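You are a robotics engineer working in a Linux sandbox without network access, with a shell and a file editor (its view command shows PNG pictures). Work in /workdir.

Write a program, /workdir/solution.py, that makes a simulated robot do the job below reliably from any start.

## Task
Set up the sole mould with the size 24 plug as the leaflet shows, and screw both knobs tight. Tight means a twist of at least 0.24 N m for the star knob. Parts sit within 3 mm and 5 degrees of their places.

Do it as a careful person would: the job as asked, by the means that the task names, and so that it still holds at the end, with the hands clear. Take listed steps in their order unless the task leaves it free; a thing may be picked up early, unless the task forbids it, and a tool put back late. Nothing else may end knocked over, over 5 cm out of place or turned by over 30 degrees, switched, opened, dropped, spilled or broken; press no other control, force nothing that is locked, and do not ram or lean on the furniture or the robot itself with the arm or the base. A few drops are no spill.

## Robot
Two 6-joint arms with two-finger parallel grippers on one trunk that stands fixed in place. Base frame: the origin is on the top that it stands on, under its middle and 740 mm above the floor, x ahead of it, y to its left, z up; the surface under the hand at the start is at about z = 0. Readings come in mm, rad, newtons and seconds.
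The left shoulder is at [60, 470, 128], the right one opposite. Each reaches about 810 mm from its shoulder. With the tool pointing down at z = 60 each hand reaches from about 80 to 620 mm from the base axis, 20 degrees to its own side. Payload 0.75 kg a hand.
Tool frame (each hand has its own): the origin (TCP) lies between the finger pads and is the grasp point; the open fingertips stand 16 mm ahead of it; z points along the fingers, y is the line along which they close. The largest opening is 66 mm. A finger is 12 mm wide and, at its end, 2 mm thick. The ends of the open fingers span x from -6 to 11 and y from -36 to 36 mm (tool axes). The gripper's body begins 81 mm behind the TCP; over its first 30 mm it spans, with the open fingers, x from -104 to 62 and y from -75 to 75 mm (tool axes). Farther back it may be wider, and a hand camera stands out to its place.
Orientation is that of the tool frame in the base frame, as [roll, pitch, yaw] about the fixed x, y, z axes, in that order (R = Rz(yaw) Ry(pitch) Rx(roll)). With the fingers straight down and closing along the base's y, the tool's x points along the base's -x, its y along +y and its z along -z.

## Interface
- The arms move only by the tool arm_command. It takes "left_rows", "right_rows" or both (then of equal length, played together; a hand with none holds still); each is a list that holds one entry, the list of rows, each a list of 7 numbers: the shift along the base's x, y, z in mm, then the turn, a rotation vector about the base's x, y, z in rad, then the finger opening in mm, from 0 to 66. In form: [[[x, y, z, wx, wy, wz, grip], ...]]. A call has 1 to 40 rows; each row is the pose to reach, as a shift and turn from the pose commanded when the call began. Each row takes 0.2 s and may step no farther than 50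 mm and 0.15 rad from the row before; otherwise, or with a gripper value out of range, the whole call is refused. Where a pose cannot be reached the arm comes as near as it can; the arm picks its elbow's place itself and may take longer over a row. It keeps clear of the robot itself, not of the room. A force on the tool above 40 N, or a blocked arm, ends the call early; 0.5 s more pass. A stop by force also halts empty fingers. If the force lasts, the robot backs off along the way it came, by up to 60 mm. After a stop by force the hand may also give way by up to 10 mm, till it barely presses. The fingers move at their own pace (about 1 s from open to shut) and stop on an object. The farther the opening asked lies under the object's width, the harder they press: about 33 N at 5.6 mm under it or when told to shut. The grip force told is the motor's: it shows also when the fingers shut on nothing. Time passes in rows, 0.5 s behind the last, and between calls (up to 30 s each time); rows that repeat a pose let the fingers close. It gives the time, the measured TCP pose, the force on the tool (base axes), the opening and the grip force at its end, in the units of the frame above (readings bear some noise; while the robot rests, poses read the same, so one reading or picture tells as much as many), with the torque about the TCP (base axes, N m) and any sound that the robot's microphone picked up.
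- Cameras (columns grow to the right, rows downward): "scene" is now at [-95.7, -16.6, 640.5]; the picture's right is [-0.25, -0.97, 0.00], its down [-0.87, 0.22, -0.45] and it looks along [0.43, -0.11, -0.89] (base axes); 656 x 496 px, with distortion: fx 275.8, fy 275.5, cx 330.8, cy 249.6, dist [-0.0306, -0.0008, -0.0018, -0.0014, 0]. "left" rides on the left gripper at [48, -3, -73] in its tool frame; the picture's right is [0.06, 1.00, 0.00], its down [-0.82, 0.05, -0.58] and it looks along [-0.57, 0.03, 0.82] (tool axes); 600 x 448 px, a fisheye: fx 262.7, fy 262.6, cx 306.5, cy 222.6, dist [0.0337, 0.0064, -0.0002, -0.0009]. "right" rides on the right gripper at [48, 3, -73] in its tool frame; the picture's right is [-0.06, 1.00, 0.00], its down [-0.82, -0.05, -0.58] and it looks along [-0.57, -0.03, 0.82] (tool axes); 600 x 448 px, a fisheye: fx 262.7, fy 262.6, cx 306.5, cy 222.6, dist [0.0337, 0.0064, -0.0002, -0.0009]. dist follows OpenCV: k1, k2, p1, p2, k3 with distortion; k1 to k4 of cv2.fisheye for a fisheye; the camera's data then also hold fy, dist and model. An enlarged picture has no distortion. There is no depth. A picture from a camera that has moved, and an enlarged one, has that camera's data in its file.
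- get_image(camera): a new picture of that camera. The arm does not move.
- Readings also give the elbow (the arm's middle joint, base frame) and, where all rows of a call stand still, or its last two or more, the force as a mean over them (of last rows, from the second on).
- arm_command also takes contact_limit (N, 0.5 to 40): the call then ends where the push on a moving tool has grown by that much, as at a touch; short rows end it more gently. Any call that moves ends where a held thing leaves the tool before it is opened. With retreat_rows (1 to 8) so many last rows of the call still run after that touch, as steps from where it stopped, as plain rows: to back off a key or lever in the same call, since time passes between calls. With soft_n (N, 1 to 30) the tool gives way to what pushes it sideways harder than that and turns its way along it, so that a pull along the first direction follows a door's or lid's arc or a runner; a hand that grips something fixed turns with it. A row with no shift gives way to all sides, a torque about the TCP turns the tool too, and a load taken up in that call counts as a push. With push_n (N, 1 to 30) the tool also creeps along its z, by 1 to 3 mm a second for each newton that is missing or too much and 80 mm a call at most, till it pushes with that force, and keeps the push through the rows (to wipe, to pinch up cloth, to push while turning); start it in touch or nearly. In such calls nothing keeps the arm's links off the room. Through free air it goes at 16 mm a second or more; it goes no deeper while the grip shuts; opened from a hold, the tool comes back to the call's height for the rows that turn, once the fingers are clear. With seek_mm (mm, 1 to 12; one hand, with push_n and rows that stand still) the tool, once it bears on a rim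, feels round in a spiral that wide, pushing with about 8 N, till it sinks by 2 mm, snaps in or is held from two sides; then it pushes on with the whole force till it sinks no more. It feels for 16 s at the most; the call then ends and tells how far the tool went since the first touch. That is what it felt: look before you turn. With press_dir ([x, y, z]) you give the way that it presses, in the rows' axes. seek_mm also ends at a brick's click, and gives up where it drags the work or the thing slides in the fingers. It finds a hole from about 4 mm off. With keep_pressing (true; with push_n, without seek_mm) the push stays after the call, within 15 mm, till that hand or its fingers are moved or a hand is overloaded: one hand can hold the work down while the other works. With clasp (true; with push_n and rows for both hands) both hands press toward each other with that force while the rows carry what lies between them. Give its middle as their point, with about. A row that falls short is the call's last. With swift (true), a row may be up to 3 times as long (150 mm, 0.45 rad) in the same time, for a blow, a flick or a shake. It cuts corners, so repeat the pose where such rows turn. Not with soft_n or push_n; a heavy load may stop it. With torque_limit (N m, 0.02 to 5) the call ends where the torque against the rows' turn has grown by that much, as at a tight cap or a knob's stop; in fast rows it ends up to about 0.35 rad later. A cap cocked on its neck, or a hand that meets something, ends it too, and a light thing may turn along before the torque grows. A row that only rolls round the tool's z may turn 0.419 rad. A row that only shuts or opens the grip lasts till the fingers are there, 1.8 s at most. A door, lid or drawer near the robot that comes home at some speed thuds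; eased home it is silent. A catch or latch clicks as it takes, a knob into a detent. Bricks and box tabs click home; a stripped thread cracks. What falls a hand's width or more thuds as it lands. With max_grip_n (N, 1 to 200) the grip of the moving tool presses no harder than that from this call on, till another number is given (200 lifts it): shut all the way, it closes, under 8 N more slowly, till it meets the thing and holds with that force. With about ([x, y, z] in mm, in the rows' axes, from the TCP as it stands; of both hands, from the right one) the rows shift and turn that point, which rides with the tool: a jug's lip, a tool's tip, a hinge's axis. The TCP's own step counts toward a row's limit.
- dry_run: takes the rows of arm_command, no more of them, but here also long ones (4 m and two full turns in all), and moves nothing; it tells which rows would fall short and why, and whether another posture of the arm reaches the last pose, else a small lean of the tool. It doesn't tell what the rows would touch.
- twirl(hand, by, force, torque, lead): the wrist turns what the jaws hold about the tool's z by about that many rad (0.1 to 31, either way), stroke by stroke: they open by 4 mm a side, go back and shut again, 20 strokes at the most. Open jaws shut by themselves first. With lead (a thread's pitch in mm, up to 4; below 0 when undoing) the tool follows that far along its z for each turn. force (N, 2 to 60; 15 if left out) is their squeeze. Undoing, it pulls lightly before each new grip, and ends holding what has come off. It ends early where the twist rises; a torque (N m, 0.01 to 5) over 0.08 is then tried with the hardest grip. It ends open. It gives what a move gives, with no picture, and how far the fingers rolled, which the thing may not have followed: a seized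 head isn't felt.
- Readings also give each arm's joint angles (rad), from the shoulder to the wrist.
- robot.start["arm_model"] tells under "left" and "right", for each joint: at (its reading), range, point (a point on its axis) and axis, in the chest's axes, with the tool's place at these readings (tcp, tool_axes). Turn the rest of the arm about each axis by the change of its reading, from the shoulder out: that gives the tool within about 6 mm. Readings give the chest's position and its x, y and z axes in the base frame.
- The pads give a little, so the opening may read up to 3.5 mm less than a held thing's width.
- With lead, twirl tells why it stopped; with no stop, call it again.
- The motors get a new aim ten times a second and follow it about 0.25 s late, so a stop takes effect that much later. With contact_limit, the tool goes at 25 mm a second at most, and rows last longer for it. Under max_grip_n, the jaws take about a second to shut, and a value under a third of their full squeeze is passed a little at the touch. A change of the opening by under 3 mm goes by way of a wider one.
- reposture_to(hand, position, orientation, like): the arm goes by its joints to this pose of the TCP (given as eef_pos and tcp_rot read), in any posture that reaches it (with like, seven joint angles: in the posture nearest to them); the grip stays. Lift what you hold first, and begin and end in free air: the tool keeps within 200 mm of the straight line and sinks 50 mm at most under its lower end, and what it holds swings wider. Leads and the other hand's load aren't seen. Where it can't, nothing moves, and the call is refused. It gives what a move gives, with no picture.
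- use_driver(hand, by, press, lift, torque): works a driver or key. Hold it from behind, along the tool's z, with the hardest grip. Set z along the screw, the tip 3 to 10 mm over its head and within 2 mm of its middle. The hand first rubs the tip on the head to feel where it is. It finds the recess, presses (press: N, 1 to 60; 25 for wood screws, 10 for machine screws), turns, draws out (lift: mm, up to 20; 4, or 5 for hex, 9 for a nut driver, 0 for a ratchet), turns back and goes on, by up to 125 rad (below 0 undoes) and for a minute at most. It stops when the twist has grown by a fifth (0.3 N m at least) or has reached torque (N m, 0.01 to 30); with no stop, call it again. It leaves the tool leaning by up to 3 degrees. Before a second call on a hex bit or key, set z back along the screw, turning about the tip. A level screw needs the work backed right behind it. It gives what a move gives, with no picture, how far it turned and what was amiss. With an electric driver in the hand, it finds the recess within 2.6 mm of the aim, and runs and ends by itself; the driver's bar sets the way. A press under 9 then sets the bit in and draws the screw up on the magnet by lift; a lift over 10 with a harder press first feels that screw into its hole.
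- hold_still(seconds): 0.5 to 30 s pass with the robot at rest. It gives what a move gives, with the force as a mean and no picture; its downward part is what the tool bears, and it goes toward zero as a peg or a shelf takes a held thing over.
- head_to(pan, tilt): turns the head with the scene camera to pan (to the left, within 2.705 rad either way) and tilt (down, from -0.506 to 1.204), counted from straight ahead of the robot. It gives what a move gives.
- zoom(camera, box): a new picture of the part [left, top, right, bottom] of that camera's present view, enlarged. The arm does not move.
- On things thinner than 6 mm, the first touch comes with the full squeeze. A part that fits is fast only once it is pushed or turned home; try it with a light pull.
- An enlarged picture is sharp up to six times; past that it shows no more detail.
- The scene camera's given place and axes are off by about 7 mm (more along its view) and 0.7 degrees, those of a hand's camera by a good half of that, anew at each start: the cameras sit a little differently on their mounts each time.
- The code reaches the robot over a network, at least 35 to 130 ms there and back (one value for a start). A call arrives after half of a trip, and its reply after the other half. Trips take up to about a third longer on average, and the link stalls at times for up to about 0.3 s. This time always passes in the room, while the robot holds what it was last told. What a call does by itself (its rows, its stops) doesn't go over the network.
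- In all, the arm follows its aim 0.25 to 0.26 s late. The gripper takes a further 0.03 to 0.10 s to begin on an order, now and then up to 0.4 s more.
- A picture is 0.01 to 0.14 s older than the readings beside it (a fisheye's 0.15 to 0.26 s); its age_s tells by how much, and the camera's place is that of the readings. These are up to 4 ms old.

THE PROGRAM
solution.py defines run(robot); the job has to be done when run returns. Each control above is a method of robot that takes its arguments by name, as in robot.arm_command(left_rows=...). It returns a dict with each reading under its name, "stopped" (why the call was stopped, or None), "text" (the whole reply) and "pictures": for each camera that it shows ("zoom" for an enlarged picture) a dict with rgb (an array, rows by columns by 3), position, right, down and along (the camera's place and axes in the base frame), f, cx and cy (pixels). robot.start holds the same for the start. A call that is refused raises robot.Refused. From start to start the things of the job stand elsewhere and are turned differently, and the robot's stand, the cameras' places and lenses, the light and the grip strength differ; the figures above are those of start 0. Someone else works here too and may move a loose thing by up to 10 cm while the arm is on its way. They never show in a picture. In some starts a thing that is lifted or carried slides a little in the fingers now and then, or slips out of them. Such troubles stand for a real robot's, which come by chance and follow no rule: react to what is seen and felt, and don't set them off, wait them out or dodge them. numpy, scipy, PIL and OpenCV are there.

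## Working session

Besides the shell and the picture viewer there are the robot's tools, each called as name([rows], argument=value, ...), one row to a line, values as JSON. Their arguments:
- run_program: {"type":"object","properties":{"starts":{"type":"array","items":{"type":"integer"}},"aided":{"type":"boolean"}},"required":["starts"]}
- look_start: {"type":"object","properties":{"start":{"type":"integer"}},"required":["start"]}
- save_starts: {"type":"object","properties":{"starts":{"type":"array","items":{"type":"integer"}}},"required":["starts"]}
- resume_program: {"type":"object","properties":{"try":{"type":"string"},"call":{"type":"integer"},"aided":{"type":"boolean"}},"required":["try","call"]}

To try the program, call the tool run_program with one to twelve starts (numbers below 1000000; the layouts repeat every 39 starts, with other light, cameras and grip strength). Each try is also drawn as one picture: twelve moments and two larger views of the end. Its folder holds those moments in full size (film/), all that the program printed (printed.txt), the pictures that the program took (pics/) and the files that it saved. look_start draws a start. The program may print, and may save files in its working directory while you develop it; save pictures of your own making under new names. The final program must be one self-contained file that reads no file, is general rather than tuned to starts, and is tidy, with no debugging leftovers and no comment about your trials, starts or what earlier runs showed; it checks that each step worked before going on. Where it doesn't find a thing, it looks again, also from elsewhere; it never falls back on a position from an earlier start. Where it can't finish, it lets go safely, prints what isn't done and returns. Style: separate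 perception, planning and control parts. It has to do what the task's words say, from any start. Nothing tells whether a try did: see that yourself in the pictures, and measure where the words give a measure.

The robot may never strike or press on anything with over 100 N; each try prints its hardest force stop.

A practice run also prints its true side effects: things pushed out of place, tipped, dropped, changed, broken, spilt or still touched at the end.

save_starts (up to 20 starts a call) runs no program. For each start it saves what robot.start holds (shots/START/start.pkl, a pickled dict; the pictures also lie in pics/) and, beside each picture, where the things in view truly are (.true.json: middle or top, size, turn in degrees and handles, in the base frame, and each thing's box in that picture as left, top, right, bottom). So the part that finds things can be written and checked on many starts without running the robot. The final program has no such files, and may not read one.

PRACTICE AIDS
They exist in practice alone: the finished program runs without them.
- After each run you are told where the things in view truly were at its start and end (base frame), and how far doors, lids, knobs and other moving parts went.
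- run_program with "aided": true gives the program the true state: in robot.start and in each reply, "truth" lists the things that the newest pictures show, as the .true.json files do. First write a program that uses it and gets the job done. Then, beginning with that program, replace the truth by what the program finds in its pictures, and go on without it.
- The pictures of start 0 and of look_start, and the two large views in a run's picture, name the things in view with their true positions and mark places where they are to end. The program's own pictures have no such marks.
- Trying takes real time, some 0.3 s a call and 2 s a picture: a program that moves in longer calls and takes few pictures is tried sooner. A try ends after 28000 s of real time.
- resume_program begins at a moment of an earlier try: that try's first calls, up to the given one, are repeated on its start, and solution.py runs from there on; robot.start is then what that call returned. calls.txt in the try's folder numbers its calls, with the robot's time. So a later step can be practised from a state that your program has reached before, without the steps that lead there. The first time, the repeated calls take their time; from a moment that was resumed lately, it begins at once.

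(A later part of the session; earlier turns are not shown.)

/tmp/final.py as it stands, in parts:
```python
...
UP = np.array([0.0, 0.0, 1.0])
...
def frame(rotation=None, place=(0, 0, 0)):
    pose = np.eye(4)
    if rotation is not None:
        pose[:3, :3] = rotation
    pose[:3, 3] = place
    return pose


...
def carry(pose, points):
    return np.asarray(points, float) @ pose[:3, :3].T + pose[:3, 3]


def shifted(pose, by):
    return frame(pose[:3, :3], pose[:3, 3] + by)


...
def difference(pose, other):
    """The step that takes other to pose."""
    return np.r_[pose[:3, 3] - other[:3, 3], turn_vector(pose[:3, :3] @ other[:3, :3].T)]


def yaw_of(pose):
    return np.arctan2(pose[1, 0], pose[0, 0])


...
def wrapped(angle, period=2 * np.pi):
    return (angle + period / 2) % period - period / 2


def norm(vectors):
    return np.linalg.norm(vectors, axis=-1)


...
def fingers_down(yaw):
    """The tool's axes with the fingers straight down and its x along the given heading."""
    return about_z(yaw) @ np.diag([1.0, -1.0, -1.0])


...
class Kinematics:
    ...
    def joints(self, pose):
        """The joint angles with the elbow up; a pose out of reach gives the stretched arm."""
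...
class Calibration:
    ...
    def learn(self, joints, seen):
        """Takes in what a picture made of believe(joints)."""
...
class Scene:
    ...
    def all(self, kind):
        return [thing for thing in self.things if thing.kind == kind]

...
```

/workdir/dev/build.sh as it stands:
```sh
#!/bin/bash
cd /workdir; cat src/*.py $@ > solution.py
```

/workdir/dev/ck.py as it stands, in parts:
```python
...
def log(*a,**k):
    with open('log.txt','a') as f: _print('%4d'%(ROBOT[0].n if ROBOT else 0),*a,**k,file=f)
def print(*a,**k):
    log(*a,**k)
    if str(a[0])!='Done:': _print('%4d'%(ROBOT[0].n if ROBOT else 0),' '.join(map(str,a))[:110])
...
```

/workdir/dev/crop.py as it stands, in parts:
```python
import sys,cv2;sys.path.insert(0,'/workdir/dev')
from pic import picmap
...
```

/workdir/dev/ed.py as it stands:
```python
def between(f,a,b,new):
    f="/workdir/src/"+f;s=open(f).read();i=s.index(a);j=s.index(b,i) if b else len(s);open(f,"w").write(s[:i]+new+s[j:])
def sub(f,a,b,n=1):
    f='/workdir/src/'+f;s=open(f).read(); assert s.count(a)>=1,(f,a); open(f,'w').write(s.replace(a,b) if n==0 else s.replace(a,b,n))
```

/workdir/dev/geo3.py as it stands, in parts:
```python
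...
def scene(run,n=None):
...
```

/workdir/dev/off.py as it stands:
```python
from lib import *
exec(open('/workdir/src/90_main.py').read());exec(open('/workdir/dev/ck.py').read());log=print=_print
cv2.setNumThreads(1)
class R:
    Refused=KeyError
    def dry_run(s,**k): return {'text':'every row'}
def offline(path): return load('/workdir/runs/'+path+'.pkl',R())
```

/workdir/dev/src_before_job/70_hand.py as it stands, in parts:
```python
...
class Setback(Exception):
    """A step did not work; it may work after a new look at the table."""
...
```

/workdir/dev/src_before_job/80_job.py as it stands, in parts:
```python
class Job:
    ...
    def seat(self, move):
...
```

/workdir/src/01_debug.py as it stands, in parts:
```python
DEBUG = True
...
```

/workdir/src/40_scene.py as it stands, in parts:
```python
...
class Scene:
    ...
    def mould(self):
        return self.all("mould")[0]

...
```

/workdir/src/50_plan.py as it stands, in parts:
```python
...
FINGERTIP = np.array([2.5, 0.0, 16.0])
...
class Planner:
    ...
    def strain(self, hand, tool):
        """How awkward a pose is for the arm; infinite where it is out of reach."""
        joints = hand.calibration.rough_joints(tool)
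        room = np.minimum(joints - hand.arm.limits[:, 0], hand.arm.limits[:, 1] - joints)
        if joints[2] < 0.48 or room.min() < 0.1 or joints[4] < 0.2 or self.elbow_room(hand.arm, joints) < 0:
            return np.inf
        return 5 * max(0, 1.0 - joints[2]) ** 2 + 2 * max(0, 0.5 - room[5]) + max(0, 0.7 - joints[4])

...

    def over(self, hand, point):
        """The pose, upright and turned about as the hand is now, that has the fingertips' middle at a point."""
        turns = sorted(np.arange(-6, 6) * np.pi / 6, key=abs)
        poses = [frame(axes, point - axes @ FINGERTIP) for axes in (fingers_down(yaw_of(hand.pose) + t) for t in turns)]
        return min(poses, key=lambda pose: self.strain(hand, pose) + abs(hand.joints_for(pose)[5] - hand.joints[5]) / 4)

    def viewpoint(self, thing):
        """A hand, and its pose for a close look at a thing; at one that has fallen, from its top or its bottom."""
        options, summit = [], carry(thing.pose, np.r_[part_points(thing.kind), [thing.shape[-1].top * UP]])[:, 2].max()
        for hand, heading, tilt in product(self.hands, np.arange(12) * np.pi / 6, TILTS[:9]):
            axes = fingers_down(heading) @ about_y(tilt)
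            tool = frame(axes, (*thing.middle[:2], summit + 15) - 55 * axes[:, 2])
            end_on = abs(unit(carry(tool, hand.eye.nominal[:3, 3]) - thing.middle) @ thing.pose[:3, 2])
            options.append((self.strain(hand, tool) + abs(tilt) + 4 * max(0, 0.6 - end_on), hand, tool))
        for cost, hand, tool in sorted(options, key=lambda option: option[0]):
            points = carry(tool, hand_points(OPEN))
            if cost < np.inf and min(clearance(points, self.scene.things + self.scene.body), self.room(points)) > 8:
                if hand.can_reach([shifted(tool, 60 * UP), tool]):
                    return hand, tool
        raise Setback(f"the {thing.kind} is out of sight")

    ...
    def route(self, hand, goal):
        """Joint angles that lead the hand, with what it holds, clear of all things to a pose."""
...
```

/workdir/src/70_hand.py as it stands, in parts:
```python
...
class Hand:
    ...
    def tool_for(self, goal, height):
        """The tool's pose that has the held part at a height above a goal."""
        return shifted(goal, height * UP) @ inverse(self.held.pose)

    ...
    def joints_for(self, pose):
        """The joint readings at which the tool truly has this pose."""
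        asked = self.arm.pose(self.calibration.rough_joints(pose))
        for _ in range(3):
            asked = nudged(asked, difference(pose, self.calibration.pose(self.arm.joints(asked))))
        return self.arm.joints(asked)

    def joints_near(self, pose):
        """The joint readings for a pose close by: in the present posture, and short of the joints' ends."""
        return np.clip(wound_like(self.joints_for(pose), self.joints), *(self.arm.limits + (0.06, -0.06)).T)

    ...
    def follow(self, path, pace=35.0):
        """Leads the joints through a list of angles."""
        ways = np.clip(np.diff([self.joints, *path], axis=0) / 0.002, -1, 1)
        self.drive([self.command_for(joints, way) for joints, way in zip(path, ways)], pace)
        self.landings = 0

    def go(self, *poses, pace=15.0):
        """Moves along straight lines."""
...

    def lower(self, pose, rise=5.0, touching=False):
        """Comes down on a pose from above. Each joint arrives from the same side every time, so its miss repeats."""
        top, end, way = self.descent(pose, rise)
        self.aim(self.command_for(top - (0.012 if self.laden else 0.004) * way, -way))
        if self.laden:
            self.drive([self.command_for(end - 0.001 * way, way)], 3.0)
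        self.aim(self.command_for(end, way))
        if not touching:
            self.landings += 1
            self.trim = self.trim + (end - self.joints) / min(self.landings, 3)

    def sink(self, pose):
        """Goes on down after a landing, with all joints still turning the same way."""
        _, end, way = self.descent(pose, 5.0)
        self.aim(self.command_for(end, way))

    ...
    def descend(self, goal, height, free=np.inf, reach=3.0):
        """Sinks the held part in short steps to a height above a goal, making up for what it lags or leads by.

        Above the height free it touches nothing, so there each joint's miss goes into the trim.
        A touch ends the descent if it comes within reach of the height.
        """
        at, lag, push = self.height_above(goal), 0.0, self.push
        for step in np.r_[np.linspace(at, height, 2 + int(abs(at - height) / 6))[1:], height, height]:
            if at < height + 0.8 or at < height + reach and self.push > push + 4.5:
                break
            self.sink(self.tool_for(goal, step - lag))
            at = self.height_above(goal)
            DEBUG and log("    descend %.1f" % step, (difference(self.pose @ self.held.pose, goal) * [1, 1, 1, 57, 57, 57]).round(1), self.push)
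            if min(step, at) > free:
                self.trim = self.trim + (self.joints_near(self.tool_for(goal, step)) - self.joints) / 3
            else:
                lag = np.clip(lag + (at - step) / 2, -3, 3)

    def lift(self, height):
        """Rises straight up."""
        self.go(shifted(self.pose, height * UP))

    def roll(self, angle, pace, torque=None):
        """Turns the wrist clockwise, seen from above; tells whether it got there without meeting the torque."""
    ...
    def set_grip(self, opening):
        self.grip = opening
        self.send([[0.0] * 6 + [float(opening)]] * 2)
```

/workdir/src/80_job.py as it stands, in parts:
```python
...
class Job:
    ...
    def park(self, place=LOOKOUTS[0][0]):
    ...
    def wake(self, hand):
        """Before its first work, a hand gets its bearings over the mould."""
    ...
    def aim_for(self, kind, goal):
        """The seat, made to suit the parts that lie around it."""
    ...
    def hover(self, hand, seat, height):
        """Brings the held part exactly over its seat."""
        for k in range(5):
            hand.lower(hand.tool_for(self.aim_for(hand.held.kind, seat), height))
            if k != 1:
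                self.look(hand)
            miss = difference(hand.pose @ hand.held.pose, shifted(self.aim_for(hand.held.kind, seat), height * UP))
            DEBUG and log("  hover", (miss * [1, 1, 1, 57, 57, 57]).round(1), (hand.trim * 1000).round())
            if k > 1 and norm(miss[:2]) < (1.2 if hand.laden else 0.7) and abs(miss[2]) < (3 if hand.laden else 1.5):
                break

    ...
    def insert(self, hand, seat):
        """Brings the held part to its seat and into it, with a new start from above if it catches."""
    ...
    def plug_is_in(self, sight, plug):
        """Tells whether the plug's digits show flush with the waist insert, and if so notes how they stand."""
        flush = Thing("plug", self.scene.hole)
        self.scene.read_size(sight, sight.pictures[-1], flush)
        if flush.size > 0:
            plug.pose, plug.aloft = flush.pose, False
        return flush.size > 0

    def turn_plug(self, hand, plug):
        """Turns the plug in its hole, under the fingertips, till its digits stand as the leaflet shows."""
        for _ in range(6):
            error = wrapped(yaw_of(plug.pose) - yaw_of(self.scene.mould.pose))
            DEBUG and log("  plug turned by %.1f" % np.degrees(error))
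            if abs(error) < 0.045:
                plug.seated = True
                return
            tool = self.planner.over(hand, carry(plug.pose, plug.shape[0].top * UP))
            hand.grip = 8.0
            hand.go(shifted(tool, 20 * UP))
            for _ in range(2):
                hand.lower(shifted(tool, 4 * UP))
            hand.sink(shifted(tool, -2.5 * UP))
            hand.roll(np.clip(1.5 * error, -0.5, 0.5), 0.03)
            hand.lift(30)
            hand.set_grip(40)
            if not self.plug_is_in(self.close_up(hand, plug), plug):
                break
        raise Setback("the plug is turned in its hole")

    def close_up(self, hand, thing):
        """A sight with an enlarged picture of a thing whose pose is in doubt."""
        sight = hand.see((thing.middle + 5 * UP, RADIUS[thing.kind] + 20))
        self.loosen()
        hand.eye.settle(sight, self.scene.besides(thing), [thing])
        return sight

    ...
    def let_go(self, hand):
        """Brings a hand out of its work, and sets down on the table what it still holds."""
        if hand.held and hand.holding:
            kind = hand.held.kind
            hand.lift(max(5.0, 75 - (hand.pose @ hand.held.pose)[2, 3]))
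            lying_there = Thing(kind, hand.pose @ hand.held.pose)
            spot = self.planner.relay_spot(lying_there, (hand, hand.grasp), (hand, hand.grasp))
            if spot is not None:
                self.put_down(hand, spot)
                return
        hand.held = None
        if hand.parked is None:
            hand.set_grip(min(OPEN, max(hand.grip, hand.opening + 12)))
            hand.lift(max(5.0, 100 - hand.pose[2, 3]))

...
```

```bash
cd /workdir/dev && export OMP_NUM_THREADS=1 OPENBLAS_NUM_THREADS=1; cat > /tmp/e.py <<'E'
import sys;sys.path.insert(0,'/workdir/dev')
from ed import *
sub('70_hand.py','''    def lower(self, pose, rise=5.0, touching=False):''','''    def learn(self, miss):
        """Adds a miss to the trim, which stays as small as the give in the joints can account for."""
        limit = 0.018 if self.laden else 0.012
        self.trim = np.clip(self.trim + miss, -limit, limit)

    def lower(self, pose, rise=5.0, touching=False):''')
sub('70_hand.py','''            self.trim = self.trim + (end - self.joints) / min(self.landings, 3)''','''            self.learn((end - self.joints) / min(self.landings, 3))''')
sub('70_hand.py','''                self.trim = self.trim + (self.joints_near(self.tool_for(goal, step)) - self.joints) / 3''','''                self.learn((self.joints_near(self.tool_for(goal, step)) - self.joints) / 3)''')
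sub('80_job.py','''        """Brings the held part exactly over its seat."""
        for k in range(5):
            hand.lower(hand.tool_for(self.aim_for(hand.held.kind, seat), height))''','''        """Brings the held part exactly over its seat; the first landing, made before the sag is known, stays higher."""
        for k in range(5):
            hand.lower(hand.tool_for(self.aim_for(hand.held.kind, seat), height + 4 * (k == 0)))''')
between('80_job.py','''    def turn_plug(self, hand, plug):''','''    def close_up(self''','''    def twiddle(self, hand, tool, angle):
        """Sets the fingertips on what lies just under them at a pose of the tool, and turns it clockwise."""
        hand.grip = 8.0
        hand.go(shifted(tool, 20 * UP))
        for _ in range(2):
            hand.lower(shifted(tool, 4 * UP))
        if norm(difference(hand.pose, shifted(tool, 4 * UP))[:3]) > 4:
            raise Setback("the fingertips do not get to the plug")
        hand.sink(shifted(tool, -2.5 * UP))
        hand.roll(angle, 0.03)
        hand.lift(30)
        hand.set_grip(40)

    def turn_plug(self, hand, plug):
        """Turns the plug in its hole till its digits stand as the leaflet shows, with the hand that reaches it."""
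        for _ in range(7):
            error = wrapped(yaw_of(plug.pose) - yaw_of(self.scene.mould.pose))
            DEBUG and log("  plug turned by %.1f" % np.degrees(error))
            if abs(error) < 0.045:
                plug.seated = True
                return
            turner, tool = self.planner.over(hand, carry(plug.pose, plug.shape[0].top * UP))
            if turner is hand:
                self.twiddle(hand, tool, np.clip(1.5 * error, -0.5, 0.5))
            else:
                hand = turner
                self.park()
                self.wake(hand)
                hand.follow(self.planner.route(hand, shifted(tool, 30 * UP)))
            if not self.plug_is_in(self.close_up(hand, plug), plug):
                break
        raise Setback("the plug is turned in its hole")

''')
between('50_plan.py','''    def over(self, hand, point):''','''    def viewpoint(self''','''    def over(self, near, point):
        """A hand, by choice the one that is near, and its upright pose with the fingertips' middle at a point."""
        options = []
        for hand, change in product(self.hands, np.arange(-6, 6) * np.pi / 6):
            axes = fingers_down(yaw_of(hand.pose) + change)
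            tool = frame(axes, point - axes @ FINGERTIP)
            effort = abs(hand.joints_for(tool)[5] - hand.joints[5]) / 4 + (hand is not near)
            options.append((self.strain(hand, tool) + effort, hand, tool))
        cost, hand, tool = min(options, key=lambda option: option[0])
        if cost == np.inf:
            raise Setback("no hand gets upright over the mould")
        return hand, tool

''')
sub('80_job.py','''        hand.held = None
        if hand.parked is None:''','''        hand.held, hand.trim = None, np.zeros(6)
        if hand.parked is None:''')
E
python3 /tmp/e.py; cat ed.py; sed -n '/def twiddle/,/def leave/p' ../src/80_job.py; sed -n '/def over/,/def viewpoint/p' ../src/50_plan.py; cat rs.py; grep -n "CHECKPOINT" ../runs/060_start51/log.txt
```

```text
def between(f,a,b,new):
    f="/workdir/src/"+f;s=open(f).read();i=s.index(a);j=s.index(b,i) if b else len(s);open(f,"w").write(s[:i]+new+s[j:])
def sub(f,a,b,n=1):
    f='/workdir/src/'+f;s=open(f).read(); assert s.count(a)>=1,(f,a); open(f,'w').write(s.replace(a,b) if n==0 else s.replace(a,b,n))
    def twiddle(self, hand, tool, angle):
        """Sets the fingertips on what lies just under them at a pose of the tool, and turns it clockwise."""
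        hand.grip = 8.0
        hand.go(shifted(tool, 20 * UP))
        for _ in range(2):
            hand.lower(shifted(tool, 4 * UP))
        if norm(difference(hand.pose, shifted(tool, 4 * UP))[:3]) > 4:
            raise Setback("the fingertips do not get to the plug")
        hand.sink(shifted(tool, -2.5 * UP))
        hand.roll(angle, 0.03)
        hand.lift(30)
        hand.set_grip(40)

    def turn_plug(self, hand, plug):
        """Turns the plug in its hole till its digits stand as the leaflet shows, with the hand that reaches it."""
        for _ in range(7):
            error = wrapped(yaw_of(plug.pose) - yaw_of(self.scene.mould.pose))
            DEBUG and log("  plug turned by %.1f" % np.degrees(error))
            if abs(error) < 0.045:
                plug.seated = True
                return
            turner, tool = self.planner.over(hand, carry(plug.pose, plug.shape[0].top * UP))
            if turner is hand:
                self.twiddle(hand, tool, np.clip(1.5 * error, -0.5, 0.5))
            else:
                hand = turner
                self.park()
                self.wake(hand)
                hand.follow(self.planner.route(hand, shifted(tool, 30 * UP)))
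            if not self.plug_is_in(self.close_up(hand, plug), plug):
                break
        raise Setback("the plug is turned in its hole")

    def close_up(self, hand, thing):
        """A sight with an enlarged picture of a thing whose pose is in doubt."""
        sight = hand.see((thing.middle + 5 * UP, RADIUS[thing.kind] + 20))
        self.loosen()
        hand.eye.settle(sight, self.scene.besides(thing), [thing])
        return sight

    def leave(self, hand, seat):
def overturned_grasps(kind):
    """Slanting grasps that swing an overturned insert onto a straight side, and grasps that carry it as it lies."""
    outline = SHAPES[kind][0].loops[0][0]
    for grasp in upright_grasps(kind):
        tool, entry = FLIP @ grasp.tool, FLIP @ grasp.entry
        swung = turn(1.5 * unit(np.cross(UP, grasp.tool[:3, 2]))) @ FLIP[:3, :3]
        heights = outline @ swung[2, :2]
        if 0.5 < grasp.tool[2, 0] < 0.7 and np.sum(heights < heights.min() + 0.8) > 36:
            yield Grasp(tool, grasp.width, grasp.cost, grounded(kind, swung), entry)
        yield Grasp(tool, grasp.width, CARRY_COST, FLIP, entry)


GRASPS = {(kind, rest): list(fallen_grasps(kind, rest) if rest else upright_grasps(kind))
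          for kind in GRIPS for rest in RESTS.get(kind, (0.0,))}
GRASPS.update({(kind, np.pi / 2): [*edge_grasps(kind), *upright_grasps(kind)] for kind in INSERTS})
GRASPS.update({(kind, np.pi): [*overturned_grasps(kind), *edge_grasps(kind)] for kind in INSERTS})


def hand_points(opening):
    """Points on the fingers and on the gripper's body, in the tool's frame."""
    z = np.r_[16, 12, 8, 4, 0, -6, -12, -20, -28, -36, -48, -60, -72]
    at, points = [-72, -36, -12, 16], []
    for level, low, high, outer in zip(z, *(np.interp(z, at, values) for values in (
            [-28, -21, -12.4, -2.3], [26, 17, 13.1, 7.4], [43, 43, 14, 2]))):
        points.append(grid(np.linspace(low, high, 4), np.linspace(0, outer, 2 + int(outer / 9)), [level]))
    fingers = [finger_points(np.concatenate(points), opening, side) for side in (-1, 1)]
    body = grid(np.linspace(-104, 62, 12), np.linspace(-75, 75, 11), [-81, -111, -150])
    return np.concatenate(fingers + [body, grid([48, 70], [-18, 18], [-60, -75])])


def part_points(kind):
    """Points all over a part's outside."""
    loop = SHAPES[kind][0].loops[0][0][::12]
    return np.concatenate([np.c_[loop * share, np.full(len(loop), height)]
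                           for share in (1, 0.85, 0.7, 0.5, 0.25) for height in (0, SHAPES[kind][0].top)])


def clearance(points, things):
    """The least distance of the points from the things, up to 12 mm."""
    least, low, high = 12.0, points.min(0), points.max(0)
    for thing in things:
        if norm(np.clip(thing.place, low, high)[:2] - thing.place[:2]) < RADIUS[thing.kind] + 12:
            local = carry(inverse(thing.pose), points)
            for prism in thing.shape:
                near = local[(local[:, 2] < prism.top + 12) & (local[:, 2] > prism.bottom - 12)]
                if len(near):
                    gaps = np.max([-prism.depth_at(near), near[:, 2] - prism.top, prism.bottom - near[:, 2]], 0)
                    least = min(least, gaps.min())
    return least


def approach(tool, rise=22.0):
    """The two poses that lead to a place of work: just above it, and farther back along the fingers."""
    near = shifted(tool, rise * unit(UP - tool[2, 1] * tool[:3, 1]))
    return near, shifted(near, -35 * tool[:3, 2])


class Move:
    """One hand carries a thing to a goal, which is its seat or a place on the table on the way there."""

    def __init__(self, cost, thing, hand, grasp, goal, final):
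        self.cost, self.thing, self.hand, self.grasp, self.goal, self.final = cost, thing, hand, grasp, goal, final


class Planner:
    RELAY_COST = 1.6
    # Room to spare from the robot's own body, and what it costs to make do with it.
    SPARES = ((9, 0.0), (3, 2.5))

    def __init__(self, scene, hands):
        self.scene, self.hands = scene, hands

    def room(self, points):
        """How far the points keep from the walls, less a margin."""
        corner = self.scene.mould.place[:2] + CORNER_FROM_MOULD if self.scene.all("mould") else NEAREST_CORNER
        return min(corner[0] - points[:, 0].max(), points[:, 1].min() - corner[1]) - 10

    def elbow_room(self, arm, joints):
        """How far the leaning upper arm keeps from the wall, which may stand right beside the robot."""
        heading = arm.sense * joints[0]
        lean = UPPER_ARM[2] * np.sin(joints[1]) * np.array([[np.cos(heading), np.sin(heading), 0]])
        return self.room(arm.shoulder + lean) - 20

    def strain(self, hand, tool):
        """How awkward a pose is for the arm; infinite where it is out of reach."""
        joints = hand.calibration.rough_joints(tool)
        room = np.minimum(joints - hand.arm.limits[:, 0], hand.arm.limits[:, 1] - joints)
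        if joints[2] < 0.48 or room.min() < 0.1 or joints[4] < 0.2 or self.elbow_room(hand.arm, joints) < 0:
            return np.inf
        return 5 * max(0, 1.0 - joints[2]) ** 2 + 2 * max(0, 0.5 - room[5]) + max(0, 0.7 - joints[4])

    def station(self, hand, grasp, thing, pose, seat=False):
        """The cost of having the hand at a thing that lies at pose."""
        tool = shifted(pose, seat * DROP[thing.kind] * UP) @ grasp.tool
        if slant(tool) > (1.0 if not seat else 0.05 if thing.kind == "knob" else 0.5):
            return np.inf
        stages = [tool, *approach(tool if seat else pose @ grasp.entry, RISE.get(thing.kind, 22.0) if seat else 22.0)]
        cost = max(self.strain(hand, stage) for stage in stages)
        if cost == np.inf:
            return np.inf
        points, others = hand_points(grasp.opening), self.scene.besides(thing) + self.scene.body
        if seat:
            points = points[points[:, 2] < 10]
        placed = [carry(stage, points) for stage in stages + [pose @ grasp.entry] * (not seat)]
        gap = min(min(clearance(where, others), self.room(where)) for where in placed)
        heights = np.min([where[:, 2] for where in placed], 0)
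        lowest = heights[points[:, 2] < -20].min()
        if min(gap, lowest - 8, heights.min()) < 0.5:
            return np.inf
        return cost + grasp.cost / 2 + 0.75 * slant(tool) + 0.12 * (12 - min(gap, lowest)) * (not seat or gap < 2.5)

    def allowed(self, hand, grasp, pose, spare):
        """Asks the robot whether the arm keeps clear of its own body there, with some room to spare."""
        for tool in [pose @ grasp.tool, pose @ grasp.entry][:1 + (grasp.entry is not grasp.tool)]:
            body = min(self.scene.body, key=lambda part: norm((part.place - tool[:3, 3])[:2]))
            away = (tool[:3, 3] - body.place) * (1, 1, 0)
            way = [shifted(tool, 100 * (unit(away) + UP)), approach(tool)[1], shifted(tool, -spare * unit(away))]
            if norm(away) < 220 and not hand.can_reach(way):
                return False
        return True

    def feasible(self, thing, options):
        """Yields those options (cost, hand, grasp, ...) in which the hand gets at a thing, the best first."""
        ranked = [(option[0] + extra, spare, option) for option in options for spare, extra in self.SPARES]
        for cost, spare, option in sorted(ranked, key=lambda entry: entry[0]):
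            if cost < np.inf and self.allowed(*option[1:3], thing.pose, spare):
                yield option

    def transfer(self, thing, seats, avoid=()):
        """The best next move that brings a thing toward one of some poses in its seat, or None."""
        picks, places = {}, {}
        for hand in self.hands:
            for grasp in GRASPS[thing.kind, 0]:
                picks[hand, grasp] = self.station(hand, grasp, thing, thing.pose) + avoid.count((hand, grasp))
                places[hand, grasp] = min((self.station(hand, grasp, thing, seat, True), k)
                                          for k, seat in enumerate(seats))
        last = min(places, key=places.get)
        options = [(picks[key] + places[key][0], *key, seats[places[key][1]]) for key in picks]
        options += [(picks[key] + places[last][0] + self.RELAY_COST, *key, None) for key in picks]
        for cost, hand, grasp, seat in self.feasible(thing, options):
            goal = self.relay_spot(thing, (hand, grasp), last) if seat is None else seat
            if goal is not None:
                return Move(cost, thing, hand, grasp, goal, seat is not None)
        return None

    def righting(self, thing, avoid=()):
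        """The best next move that brings a fallen thing toward standing again, or None."""
        grasps = GRASPS[thing.kind, thing.rest]
        swings = [grasp for grasp in grasps if tilt_of(grasp.stance) < thing.rest - 0.5]
        options = [(self.station(*key, thing, thing.pose) + avoid.count(key), *key)
                   for key in product(self.hands, grasps)]
        for cost, hand, grasp in self.feasible(thing, options):
            goal = self.relay_spot(thing, (hand, grasp), (hand, grasp if grasp in swings else swings[0]))
            if goal is not None:
                return Move(cost, thing, hand, grasp, goal, False)
        return None

    def remoteness(self, places, hands):
        """How far places lie from the part of the table where the hands work at ease."""
        return 3 * np.maximum(0, 190 - norm(places)) + sum(
            np.maximum(0, abs(norm(places - hand.arm.shoulder[:2]) - 400) - 90) ** 2 / 20 for hand in hands)

    def shove(self, thing):
        """The best push with shut fingers that brings a thing which cannot be gripped into the open, or None."""
        others, body = self.scene.besides(thing) + self.scene.body, carry(thing.pose, part_points(thing.kind))
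        middle, back, options = thing.middle, inverse(thing.pose), []
        for way in (about_z(k * np.pi / 8)[:, 0] for k in range(16)):
            gaps = [clearance(body + run * way, others) for run in np.linspace(0, SHOVE + 10, 6)]
            if min(gaps[1:]) < min(gaps[0], 4) - 0.5:
                continue
            behind = body[norm(np.cross(body - middle, way)[:, 2:]) < 9]
            start = middle + (min((behind - middle) @ way) - 18) * way
            start[2] = behind[:, 2].min() + 7
            for hand, heading, tilt in product(self.hands, np.arange(8) * np.pi / 4, TILTS[:9]):
                axes = fingers_down(heading) @ about_y(tilt)
                entry = frame(axes, start - axes @ FINGERTIP)
                grasp = Grasp(back @ shifted(entry, (SHOVE + 14) * way), 0.0, 0.0, entry=back @ entry)
                cost = self.station(hand, grasp, thing, thing.pose) + 0.2 * (12 - gaps[-1])
                if cost < np.inf and clearance(carry(entry, hand_points(0)), [thing]) > 3:
                    options.append((cost + self.remoteness((middle + SHOVE * way)[:2], [hand]) / 150, hand, grasp))
        for cost, hand, grasp in self.feasible(thing, options):
            return Move(cost, thing, hand, grasp, None, False)
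        return None

    def swivel(self, plate):
        """For a plate that has caught on one stud and lies on the other: the push that swings it over that one too.

        Such a plate would jam if it were lifted. The fingers stay open, so it drops as soon as it can.
        """
        holes, studs = (carry(pose, np.c_[POSTS, (height, height)])
                        for pose, height in ((plate.pose, 0), (self.scene.mould.pose, STUD_TOP)))
        high, low = sorted(studs - holes, key=lambda miss: miss[2])
        if norm(low[:2]) > 6 or low[2] < 12 or high[2] > 12 or tilt_of(plate.pose) > 0.4:
            return None
        across = unit(plate.pose[:3, 1] * (1, 1, 0))
        push = (0.55 * high @ across + 13 * np.sign(high @ across)) * across
        sweeps = [Grasp(inverse(plate.pose) @ shifted(plate.pose @ grasp.tool, push), grasp.width, 0, entry=grasp.tool)
                  for grasp in GRASPS[plate.kind, 0]]
        options = [(self.station(*key, plate, plate.pose), *key) for key in product(self.hands, sweeps)]
        for cost, hand, grasp in self.feasible(plate, options):
            return Move(cost, plate, hand, grasp, None, False)
        return None

    def over(self, near, point):
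        """A hand, by choice the one that is near, and its upright pose with the fingertips' middle at a point."""
        options = []
        for hand, change in product(self.hands, np.arange(-6, 6) * np.pi / 6):
            axes = fingers_down(yaw_of(hand.pose) + change)
            tool = frame(axes, point - axes @ FINGERTIP)
            effort = abs(hand.joints_for(tool)[5] - hand.joints[5]) / 4 + (hand is not near)
            options.append((self.strain(hand, tool) + effort, hand, tool))
        cost, hand, tool = min(options, key=lambda option: option[0])
        if cost == np.inf:
            raise Setback("no hand gets upright over the mould")
        return hand, tool

    def viewpoint(self, thing):
def run(robot):
    if robot.start['time_s']<1: return
    j=resume(robot,RESUME)
    if CALL:
        j.robot.n=CALL;j.stale=True;j.setbacks=1
        for h in j.hands: h.take(robot.start);h.command=h.command_for(h.joints);h.parked=None;h.grip=min(66,max(h.opening,30))
    if STOP: globals()['STEPS']=STEPS[:STOP]
    j.work();j.park()
52:  84 CHECKPOINT ck1 84 103.7 real 242
85: 140 CHECKPOINT ck2 140 160.5 real 296
122: 198 CHECKPOINT ck3 198 225.9 real 359
206: 386 CHECKPOINT ck4 386 435.0 real 551
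260: 466 CHECKPOINT ck5 466 534.6 real 648
351: 600 CHECKPOINT ck6 600 693.1 real 811
413: 740 CHECKPOINT ck7 740 891.7 real 976
497: 932 CHECKPOINT ck8 932 1136.3 real 1143
```

```bash
cd /workdir && export OMP_NUM_THREADS=1 OPENBLAS_NUM_THREADS=1; cat > /tmp/t.py <<'E'
import sys;sys.path.insert(0,'/workdir/dev')
from off import *
j=offline('060_start51/ck4')
plug=[p for p in j.scene.all('plug') if p.seated][0]
for h in j.hands:
    g,t=j.planner.over(h,carry(plug.pose,plug.shape[0].top*UP));print(h.side,g.side,g.joints_for(t).round(2))
E
dev/build.sh dev/ck.py; (cd dev; python3 /tmp/t.py); python3 dev/final.py /tmp/final_check.py; tail -5 solution.py; grep -c RESUME solution.py; cp -r src bak/src061
```

```text
left left [ 0.96  0.67  1.16 -0.01  1.31 -2.09]
right left [ 0.96  0.67  1.16 -0.01  1.31 -2.09]
unused in edge_points {'spacing', 'eye'}
unused in hides {'margin', 'eye'}
never used set()
undefined set()
2629 lines
Job.look=_l

def TRACE():
    import sys,traceback
    if not isinstance(sys.exc_info()[1],Setback): print('EXC',repr(sys.exc_info()[1]));log(traceback.format_exc())
0
```

run_program(starts=[51,66,73,74,75,76,78,79,80,82,83,84], aided=true)

```text
start 51: the program ran to its end; ended at 928 s after 766 calls; force stops 0; side effects: none; picture: runs/061_start51/film.png
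truly, at the start (base frame, mm): heel insert middle [219.0, 134.0, 8.0], turned 13.0 degrees; waist insert middle [487.0, 93.0, 8.0], turned 24.0 degrees; toe insert middle [324.0, 220.0, 8.0], turned -97.0 degrees; size plug middle [223.0, -240.0, 8.0], turned -165.0 degrees; ring plate middle [321.0, 426.0, 7.0], turned 24.0 degrees; top plate middle [449.0, -217.0, 22.0], turned -97.0 degrees; star knob middle [168.0, -294.0, 14.0], turned -172.0 degrees; star knob middle [296.0, -169.0, 14.0], turned -17.0 degrees; size plug middle [310.0, -310.0, 8.0], turned -90.0 degrees; size plug middle [255.0, -280.0, 8.0], turned -90.0 degrees; sealed wax tin middle [645.0, -370.0, 30.0], turned -78.0 degrees
truly, at the end (base frame, mm): ring plate middle [365.0, 30.0, 33.0], turned -90.0 degrees; top plate middle [365.0, 31.0, 59.0], turned -90.0 degrees; star knob middle [328.0, 116.0, 62.0], turned 74.0 degrees; star knob middle [402.0, -56.0, 62.0], turned 73.0 degrees; size plug middle [310.0, -310.0, 8.0], turned -90.0 degrees; size plug middle [255.0, -280.0, 8.0], turned -90.0 degrees
 566 Setback: the star knob is not where it was

start 66: the program ran to its end; ended at 1059 s after 806 calls; force stops 0; side effects: none; picture: runs/061_start66/film.png
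truly, at the start (base frame, mm): heel insert middle [235.0, 161.0, 8.0], turned 35.0 degrees; waist insert middle [122.0, 208.0, 8.0], turned 174.0 degrees; toe insert middle [230.0, 280.0, 8.0], turned 18.0 degrees; size plug middle [501.0, -289.0, 8.0], turned -75.0 degrees; ring plate middle [374.0, 296.0, 7.0], turned 91.0 degrees; top plate middle [348.0, -376.0, 22.0], turned 87.0 degrees; star knob middle [264.0, -525.0, 14.0], turned 45.0 degrees; star knob middle [204.0, -52.0, 14.0], turned 87.0 degrees; mould leaflet middle [548.0, -44.0, 133.0], turned -88.0 degrees; size plug middle [205.0, -380.0, 8.0], turned -90.0 degrees; size plug middle [260.0, -410.0, 8.0], turned -90.0 degrees
truly, at the end (base frame, mm): heel insert middle [315.0, -16.0, 26.0], turned -91.0 degrees; waist insert middle [313.0, -59.0, 26.0], turned -90.0 degrees; toe insert middle [315.0, -114.0, 26.0], turned -90.0 degrees; size plug middle [314.0, -58.0, 26.0], turned -90.0 degrees; ring plate middle [315.0, -70.0, 33.0], turned -90.0 degrees; top plate middle [355.0, -277.0, 32.0], turned 151.0 degrees; star knob middle [264.0, -525.0, 14.0], turned 45.0 degrees; star knob middle [204.0, -52.0, 14.0], turned 87.0 degrees; size plug middle [260.0, -410.0, 8.0], turned -90.0 degrees; size plug middle [205.0, -380.0, 8.0], turned -90.0 degrees; sealed wax tin middle [595.0, -470.0, 30.0], turned -78.0 degrees
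 370 Setback: the left arm was stopped: stopped in row 19 (left hand): the held thing left the tool; the commanded 
 492 Setback: the right arm was stopped: stopped in row 16 (right hand): the held thing left the tool; the commande
 531 Setback: the fingers missed the top plate
 570 Setback: the fingers missed the top plate
 609 Setback: the fingers missed the top plate
 648 Setback: the fingers missed the top plate
 687 Setback: the fingers missed the top plate
 726 Setback: the fingers missed the top plate
 802 Setback: the fingers missed the top plate
 804 Not done: top plate, star knob, star knob

start 73: the program ran to its end; ended at 967 s after 748 calls; force stops 0; side effects: none; picture: runs/061_start73/film.png
truly, at the start (base frame, mm): heel insert middle [225.0, 138.0, 8.0], turned -179.0 degrees; waist insert middle [296.0, 130.0, 8.0], turned 28.0 degrees; toe insert middle [157.0, 230.0, 8.0], turned -153.0 degrees; size plug middle [203.0, -320.0, 8.0], turned -157.0 degrees; ring plate middle [417.0, 271.0, 7.0], turned -164.0 degrees; top plate middle [451.0, -436.0, 22.0], turned 85.0 degrees; star knob middle [208.0, -86.0, 14.0], turned -96.0 degrees; star knob middle [413.0, -256.0, 14.0], turned -7.0 degrees; mould leaflet middle [634.0, -70.0, 133.0], turned -90.0 degrees; size plug middle [255.0, -380.0, 8.0], turned -90.0 degrees
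truly, at the end (base frame, mm): heel insert middle [364.0, -16.0, 26.0], turned -90.0 degrees; waist insert middle [363.0, -59.0, 26.0], turned -90.0 degrees; toe insert middle [365.0, -114.0, 26.0], turned -90.0 degrees; size plug middle [363.0, -58.0, 26.0], turned -90.0 degrees; ring plate middle [365.0, -70.0, 33.0], turned -90.0 degrees; top plate middle [365.0, -69.0, 59.0], turned -90.0 degrees; star knob middle [328.0, 16.0, 62.0], turned -137.0 degrees; star knob middle [402.0, -156.0, 62.0], turned -48.0 degrees; size plug middle [310.0, -410.0, 8.0], turned -90.0 degrees; size plug middle [255.0, -380.0, 8.0], turned -90.0 degrees; sealed wax tin middle [645.0, -470.0, 30.0], turned -78.0 degrees
  97 Setback: the toe insert is not where it was

start 74: the program ran to its end; ended at 1009 s after 743 calls; force stops 0; side effects: none; picture: runs/061_start74/film.png
truly, at the start (base frame, mm): heel insert middle [285.0, 154.0, 8.0], turned 177.0 degrees; waist insert middle [468.0, 161.0, 8.0], turned -53.0 degrees; toe insert middle [189.0, 320.0, 8.0], turned -120.0 degrees; size plug middle [42.0, -219.0, 8.0], turned -123.0 degrees; ring plate middle [476.0, 353.0, 7.0], turned 16.0 degrees; top plate middle [424.0, -295.0, 22.0], turned -100.0 degrees; star knob middle [188.0, -52.0, 14.0], turned -52.0 degrees; star knob middle [216.0, 32.0, 14.0], turned -9.0 degrees; size plug middle [310.0, -360.0, 8.0], turned -90.0 degrees; size plug middle [255.0, -330.0, 8.0], turned -90.0 degrees; sealed wax tin middle [645.0, -420.0, 30.0], turned -78.0 degrees
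truly, at the end (base frame, mm): heel insert middle [365.0, 35.0, 26.0], turned -90.0 degrees; waist insert middle [363.0, -8.0, 26.0], turned -90.0 degrees; toe insert middle [364.0, -64.0, 26.0], turned -90.0 degrees; size plug middle [364.0, -7.0, 26.0], turned -91.0 degrees; ring plate middle [365.0, -20.0, 33.0], turned -90.0 degrees; top plate middle [365.0, -20.0, 59.0], turned -90.0 degrees; star knob middle [402.0, -106.0, 62.0], turned -104.0 degrees; star knob middle [328.0, 66.0, 61.0], turned -110.0 degrees; size plug middle [310.0, -360.0, 8.0], turned -90.0 degrees; size plug middle [255.0, -330.0, 8.0], turned -90.0 degrees; sealed wax tin middle [645.0, -420.0, 30.0], turned -78.0 degrees
  40 Setback: the heel insert is not where it was
  91 Setback: the left arm was stopped: stopped in row 5 (left hand): the held thing left the tool; the commanded p

start 75: the program ran to its end; ended at 948 s after 769 calls; force stops 0; side effects: none; picture: runs/061_start75/film.png
truly, at the start (base frame, mm): heel insert middle [273.0, 239.0, 8.0], turned 94.0 degrees; waist insert middle [215.0, 23.0, 8.0], turned 10.0 degrees; toe insert middle [249.0, 441.0, 8.0], turned -2.0 degrees; size plug middle [90.0, -300.0, 8.0], turned -124.0 degrees; ring plate middle [394.0, 318.0, 7.0], turned 86.0 degrees; top plate middle [452.0, -371.0, 22.0], turned -15.0 degrees; star knob middle [244.0, -347.0, 14.0], turned -92.0 degrees; star knob middle [127.0, 7.0, 14.0], turned 16.0 degrees; mould leaflet middle [596.0, -36.0, 133.0], turned -92.0 degrees; size plug middle [255.0, -280.0, 8.0], turned -90.0 degrees; size plug middle [310.0, -310.0, 8.0], turned -90.0 degrees
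truly, at the end (base frame, mm): heel insert middle [364.0, 84.0, 26.0], turned -90.0 degrees; waist insert middle [363.0, 39.0, 26.0], turned -90.0 degrees; toe insert middle [365.0, -14.0, 26.0], turned -90.0 degrees; size plug middle [363.0, 40.0, 26.0], turned -88.0 degrees; ring plate middle [365.0, 30.0, 33.0], turned -90.0 degrees; top plate middle [364.0, 29.0, 59.0], turned -90.0 degrees; star knob middle [402.0, -56.0, 62.0], turned -166.0 degrees; star knob middle [328.0, 116.0, 62.0], turned -109.0 degrees; size plug middle [310.0, -310.0, 8.0], turned -90.0 degrees; size plug middle [255.0, -280.0, 8.0], turned -90.0 degrees
 122 Setback: the left arm was stopped: stopped in row 8 (left hand): the held thing left the tool; the commanded p

start 76: the program ran to its end; ended at 921 s after 751 calls; force stops 0; side effects: none; picture: runs/061_start76/film.png
truly, at the start (base frame, mm): heel insert middle [237.0, 67.0, 8.0], turned 33.0 degrees; waist insert middle [61.0, 255.0, 8.0], turned -52.0 degrees; toe insert middle [207.0, 177.0, 8.0], turned -33.0 degrees; size plug middle [189.0, -451.0, 8.0], turned -154.0 degrees; ring plate middle [390.0, 229.0, 7.0], turned -73.0 degrees; top plate middle [450.0, -414.0, 22.0], turned -80.0 degrees; star knob middle [281.0, -237.0, 14.0], turned 91.0 degrees; star knob middle [244.0, -67.0, 14.0], turned -118.0 degrees; mould leaflet middle [595.0, -26.0, 133.0], turned -92.0 degrees; size plug middle [255.0, -380.0, 8.0], turned -90.0 degrees; size plug middle [310.0, -410.0, 8.0], turned -90.0 degrees
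truly, at the end (base frame, mm): heel insert middle [364.0, -16.0, 26.0], turned -90.0 degrees; waist insert middle [363.0, -61.0, 26.0], turned -90.0 degrees; toe insert middle [364.0, -115.0, 26.0], turned -90.0 degrees; size plug middle [363.0, -61.0, 26.0], turned -89.0 degrees; ring plate middle [365.0, -70.0, 33.0], turned -90.0 degrees; top plate middle [365.0, -69.0, 59.0], turned -90.0 degrees; star knob middle [402.0, -156.0, 62.0], turned -49.0 degrees; star knob middle [328.0, 16.0, 62.0], turned -77.0 degrees; size plug middle [310.0, -410.0, 8.0], turned -90.0 degrees; size plug middle [255.0, -380.0, 8.0], turned -90.0 degrees

start 78: the program ran to its end; ended at 985 s after 792 calls; force stops 0; side effects: none; picture: runs/061_start78/film.png
truly, at the start (base frame, mm): heel insert middle [117.0, -73.0, 8.0], turned -141.0 degrees; waist insert middle [257.0, 147.0, 8.0], turned 8.0 degrees; toe insert middle [79.0, 221.0, 8.0], turned 75.0 degrees; size plug middle [126.0, -267.0, 8.0], turned -141.0 degrees; ring plate middle [437.0, 267.0, 7.0], turned -6.0 degrees; top plate middle [338.0, -398.0, 22.0], turned -77.0 degrees; star knob middle [135.0, -171.0, 14.0], turned -150.0 degrees; star knob middle [184.0, -254.0, 14.0], turned -93.0 degrees; mould leaflet middle [512.0, -33.0, 133.0], turned -90.0 degrees; size plug middle [210.0, -410.0, 8.0], turned -90.0 degrees; size plug middle [155.0, -380.0, 8.0], turned -90.0 degrees
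truly, at the end (base frame, mm): heel insert middle [264.0, -16.0, 26.0], turned -91.0 degrees; waist insert middle [263.0, -61.0, 26.0], turned -90.0 degrees; toe insert middle [264.0, -115.0, 26.0], turned -90.0 degrees; size plug middle [264.0, -60.0, 26.0], turned -91.0 degrees; ring plate middle [265.0, -70.0, 33.0], turned -90.0 degrees; top plate middle [265.0, -69.0, 59.0], turned -90.0 degrees; star knob middle [228.0, 16.0, 62.0], turned 132.0 degrees; star knob middle [302.0, -156.0, 62.0], turned 132.0 degrees; size plug middle [210.0, -410.0, 8.0], turned -90.0 degrees; size plug middle [155.0, -380.0, 8.0], turned -90.0 degrees; sealed wax tin middle [545.0, -470.0, 30.0], turned -78.0 degrees
 177 Setback: the waist insert is not where it was

start 79: the program ran to its end; ended at 935 s after 751 calls; force stops 0; side effects: none; picture: runs/061_start79/film.png
truly, at the start (base frame, mm): heel insert middle [265.0, -113.0, 8.0], turned 106.0 degrees; waist insert middle [169.0, -33.0, 8.0], turned 169.0 degrees; toe insert middle [320.0, 354.0, 8.0], turned -79.0 degrees; size plug middle [187.0, -180.0, 8.0], turned -91.0 degrees; ring plate middle [311.0, 166.0, 7.0], turned -8.0 degrees; top plate middle [444.0, -366.0, 22.0], turned -102.0 degrees; star knob middle [487.0, -82.0, 14.0], turned 133.0 degrees; star knob middle [239.0, -258.0, 14.0], turned 121.0 degrees; mould leaflet middle [634.0, -70.0, 133.0], turned -90.0 degrees; size plug middle [255.0, -380.0, 8.0], turned -90.0 degrees; size plug middle [310.0, -410.0, 8.0], turned -90.0 degrees
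truly, at the end (base frame, mm): heel insert middle [365.0, -16.0, 26.0], turned -90.0 degrees; waist insert middle [363.0, -60.0, 26.0], turned -90.0 degrees; toe insert middle [364.0, -114.0, 26.0], turned -90.0 degrees; size plug middle [363.0, -60.0, 26.0], turned -89.0 degrees; ring plate middle [365.0, -70.0, 33.0], turned -90.0 degrees; top plate middle [365.0, -69.0, 59.0], turned -90.0 degrees; star knob middle [328.0, 16.0, 62.0], turned 100.0 degrees; star knob middle [402.0, -156.0, 62.0], turned 72.0 degrees; size plug middle [310.0, -410.0, 8.0], turned -90.0 degrees; size plug middle [255.0, -380.0, 8.0], turned -90.0 degrees; sealed wax tin middle [645.0, -470.0, 30.0], turned -78.0 degrees

start 80: the program ran to its end; ended at 971 s after 746 calls; force stops 0; side effects: none; picture: runs/061_start80/film.png
truly, at the start (base frame, mm): heel insert middle [168.0, 269.0, 8.0], turned 59.0 degrees; waist insert middle [74.0, 321.0, 8.0], turned -78.0 degrees; toe insert middle [206.0, 134.0, 8.0], turned -176.0 degrees; size plug middle [207.0, -328.0, 8.0], turned 72.0 degrees; ring plate middle [429.0, 199.0, 7.0], turned 67.0 degrees; top plate middle [448.0, -440.0, 22.0], turned 180.0 degrees; star knob middle [316.0, -252.0, 14.0], turned 174.0 degrees; star knob middle [483.0, -237.0, 14.0], turned 114.0 degrees; mould leaflet middle [634.0, -70.0, 133.0], turned -90.0 degrees; size plug middle [255.0, -380.0, 8.0], turned -90.0 degrees; size plug middle [310.0, -410.0, 8.0], turned -90.0 degrees
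truly, at the end (base frame, mm): heel insert middle [364.0, -16.0, 26.0], turned -91.0 degrees; waist insert middle [363.0, -59.0, 26.0], turned -89.0 degrees; toe insert middle [364.0, -114.0, 26.0], turned -90.0 degrees; size plug middle [364.0, -58.0, 26.0], turned -88.0 degrees; ring plate middle [364.0, -70.0, 33.0], turned -90.0 degrees; top plate middle [365.0, -69.0, 59.0], turned -90.0 degrees; star knob middle [328.0, 16.0, 62.0], turned -167.0 degrees; star knob middle [402.0, -156.0, 62.0], turned 11.0 degrees; size plug middle [310.0, -410.0, 8.0], turned -90.0 degrees; size plug middle [255.0, -380.0, 8.0], turned -90.0 degrees; sealed wax tin middle [645.0, -470.0, 30.0], turned -78.0 degrees

start 82: the program ran to its end; ended at 942 s after 787 calls; force stops 0; side effects: none; picture: runs/061_start82/film.png
truly, at the start (base frame, mm): heel insert middle [139.0, -34.0, 8.0], turned -64.0 degrees; waist insert middle [57.0, 192.0, 8.0], turned -83.0 degrees; toe insert middle [337.0, 419.0, 8.0], turned -22.0 degrees; size plug middle [90.0, -116.0, 8.0], turned -161.0 degrees; ring plate middle [317.0, 222.0, 7.0], turned -176.0 degrees; top plate middle [409.0, -305.0, 22.0], turned 94.0 degrees; star knob middle [238.0, -189.0, 14.0], turned 170.0 degrees; star knob middle [89.0, -310.0, 14.0], turned 162.0 degrees; mould leaflet middle [552.0, 100.0, 133.0], turned -86.0 degrees; size plug middle [205.0, -330.0, 8.0], turned -90.0 degrees; size plug middle [260.0, -360.0, 8.0], turned -90.0 degrees
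truly, at the end (base frame, mm): heel insert middle [314.0, 34.0, 26.0], turned -90.0 degrees; waist insert middle [313.0, -11.0, 26.0], turned -90.0 degrees; toe insert middle [315.0, -64.0, 26.0], turned -90.0 degrees; size plug middle [313.0, -11.0, 26.0], turned -91.0 degrees; ring plate middle [315.0, -20.0, 33.0], turned -90.0 degrees; top plate middle [315.0, -19.0, 59.0], turned -90.0 degrees; star knob middle [352.0, -106.0, 62.0], turned 132.0 degrees; star knob middle [278.0, 66.0, 62.0], turned 72.0 degrees; size plug middle [260.0, -360.0, 8.0], turned -90.0 degrees; size plug middle [205.0, -330.0, 8.0], turned -90.0 degrees; sealed wax tin middle [595.0, -420.0, 30.0], turned -78.0 degrees

start 83: the program ran to its end; ended at 928 s after 778 calls; force stops 0; side effects: none; picture: runs/061_start83/film.png
truly, at the start (base frame, mm): heel insert middle [165.0, 14.0, 8.0], turned 140.0 degrees; waist insert middle [302.0, 319.0, 8.0], turned -2.0 degrees; toe insert middle [240.0, 517.0, 8.0], turned -157.0 degrees; size plug middle [254.0, -201.0, 8.0], turned -30.0 degrees; ring plate middle [500.0, 368.0, 7.0], turned -10.0 degrees; top plate middle [457.0, -343.0, 22.0], turned 119.0 degrees; star knob middle [110.0, -129.0, 14.0], turned -53.0 degrees; star knob middle [150.0, -331.0, 14.0], turned 159.0 degrees; size plug middle [310.0, -310.0, 8.0], turned -90.0 degrees; size plug middle [255.0, -280.0, 8.0], turned -90.0 degrees; sealed wax tin middle [645.0, -370.0, 30.0], turned -78.0 degrees
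truly, at the end (base frame, mm): heel insert middle [364.0, 84.0, 26.0], turned -90.0 degrees; waist insert middle [364.0, 40.0, 26.0], turned -90.0 degrees; toe insert middle [365.0, -14.0, 26.0], turned -90.0 degrees; size plug middle [364.0, 41.0, 26.0], turned -89.0 degrees; ring plate middle [365.0, 30.0, 33.0], turned -90.0 degrees; top plate middle [365.0, 31.0, 59.0], turned -90.0 degrees; star knob middle [402.0, -56.0, 62.0], turned -47.0 degrees; star knob middle [328.0, 116.0, 62.0], turned 73.0 degrees; size plug middle [310.0, -310.0, 8.0], turned -90.0 degrees; size plug middle [255.0, -280.0, 8.0], turned -90.0 degrees

start 84: the program ran to its end; ended at 1037 s after 801 calls; force stops 0; side effects: none; picture: runs/061_start84/film.png
truly, at the start (base frame, mm): heel insert middle [202.0, 101.0, 8.0], turned 41.0 degrees; waist insert middle [184.0, 257.0, 8.0], turned 178.0 degrees; toe insert middle [230.0, 522.0, 8.0], turned 175.0 degrees; size plug middle [87.0, -358.0, 8.0], turned 14.0 degrees; ring plate middle [459.0, 413.0, 7.0], turned 34.0 degrees; top plate middle [438.0, -311.0, 22.0], turned 105.0 degrees; star knob middle [180.0, -74.0, 14.0], turned 43.0 degrees; star knob middle [393.0, -137.0, 14.0], turned -104.0 degrees; sealed wax tin middle [595.0, -370.0, 30.0], turned -78.0 degrees; size plug middle [260.0, -310.0, 8.0], turned -90.0 degrees; size plug middle [205.0, -280.0, 8.0], turned -90.0 degrees
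truly, at the end (base frame, mm): heel insert middle [315.0, 85.0, 26.0], turned -91.0 degrees; waist insert middle [313.0, 40.0, 26.0], turned -89.0 degrees; toe insert middle [314.0, -14.0, 26.0], turned -90.0 degrees; size plug middle [313.0, 42.0, 26.0], turned -89.0 degrees; ring plate middle [315.0, 30.0, 33.0], turned -90.0 degrees; top plate middle [315.0, 30.0, 59.0], turned -90.0 degrees; star knob middle [352.0, -56.0, 62.0], turned -49.0 degrees; star knob middle [278.0, 116.0, 62.0], turned 134.0 degrees; size plug middle [260.0, -310.0, 8.0], turned -90.0 degrees; size plug middle [205.0, -280.0, 8.0], turned -90.0 degrees; sealed wax tin middle [595.0, -370.0, 30.0], turned -78.0 degrees
```

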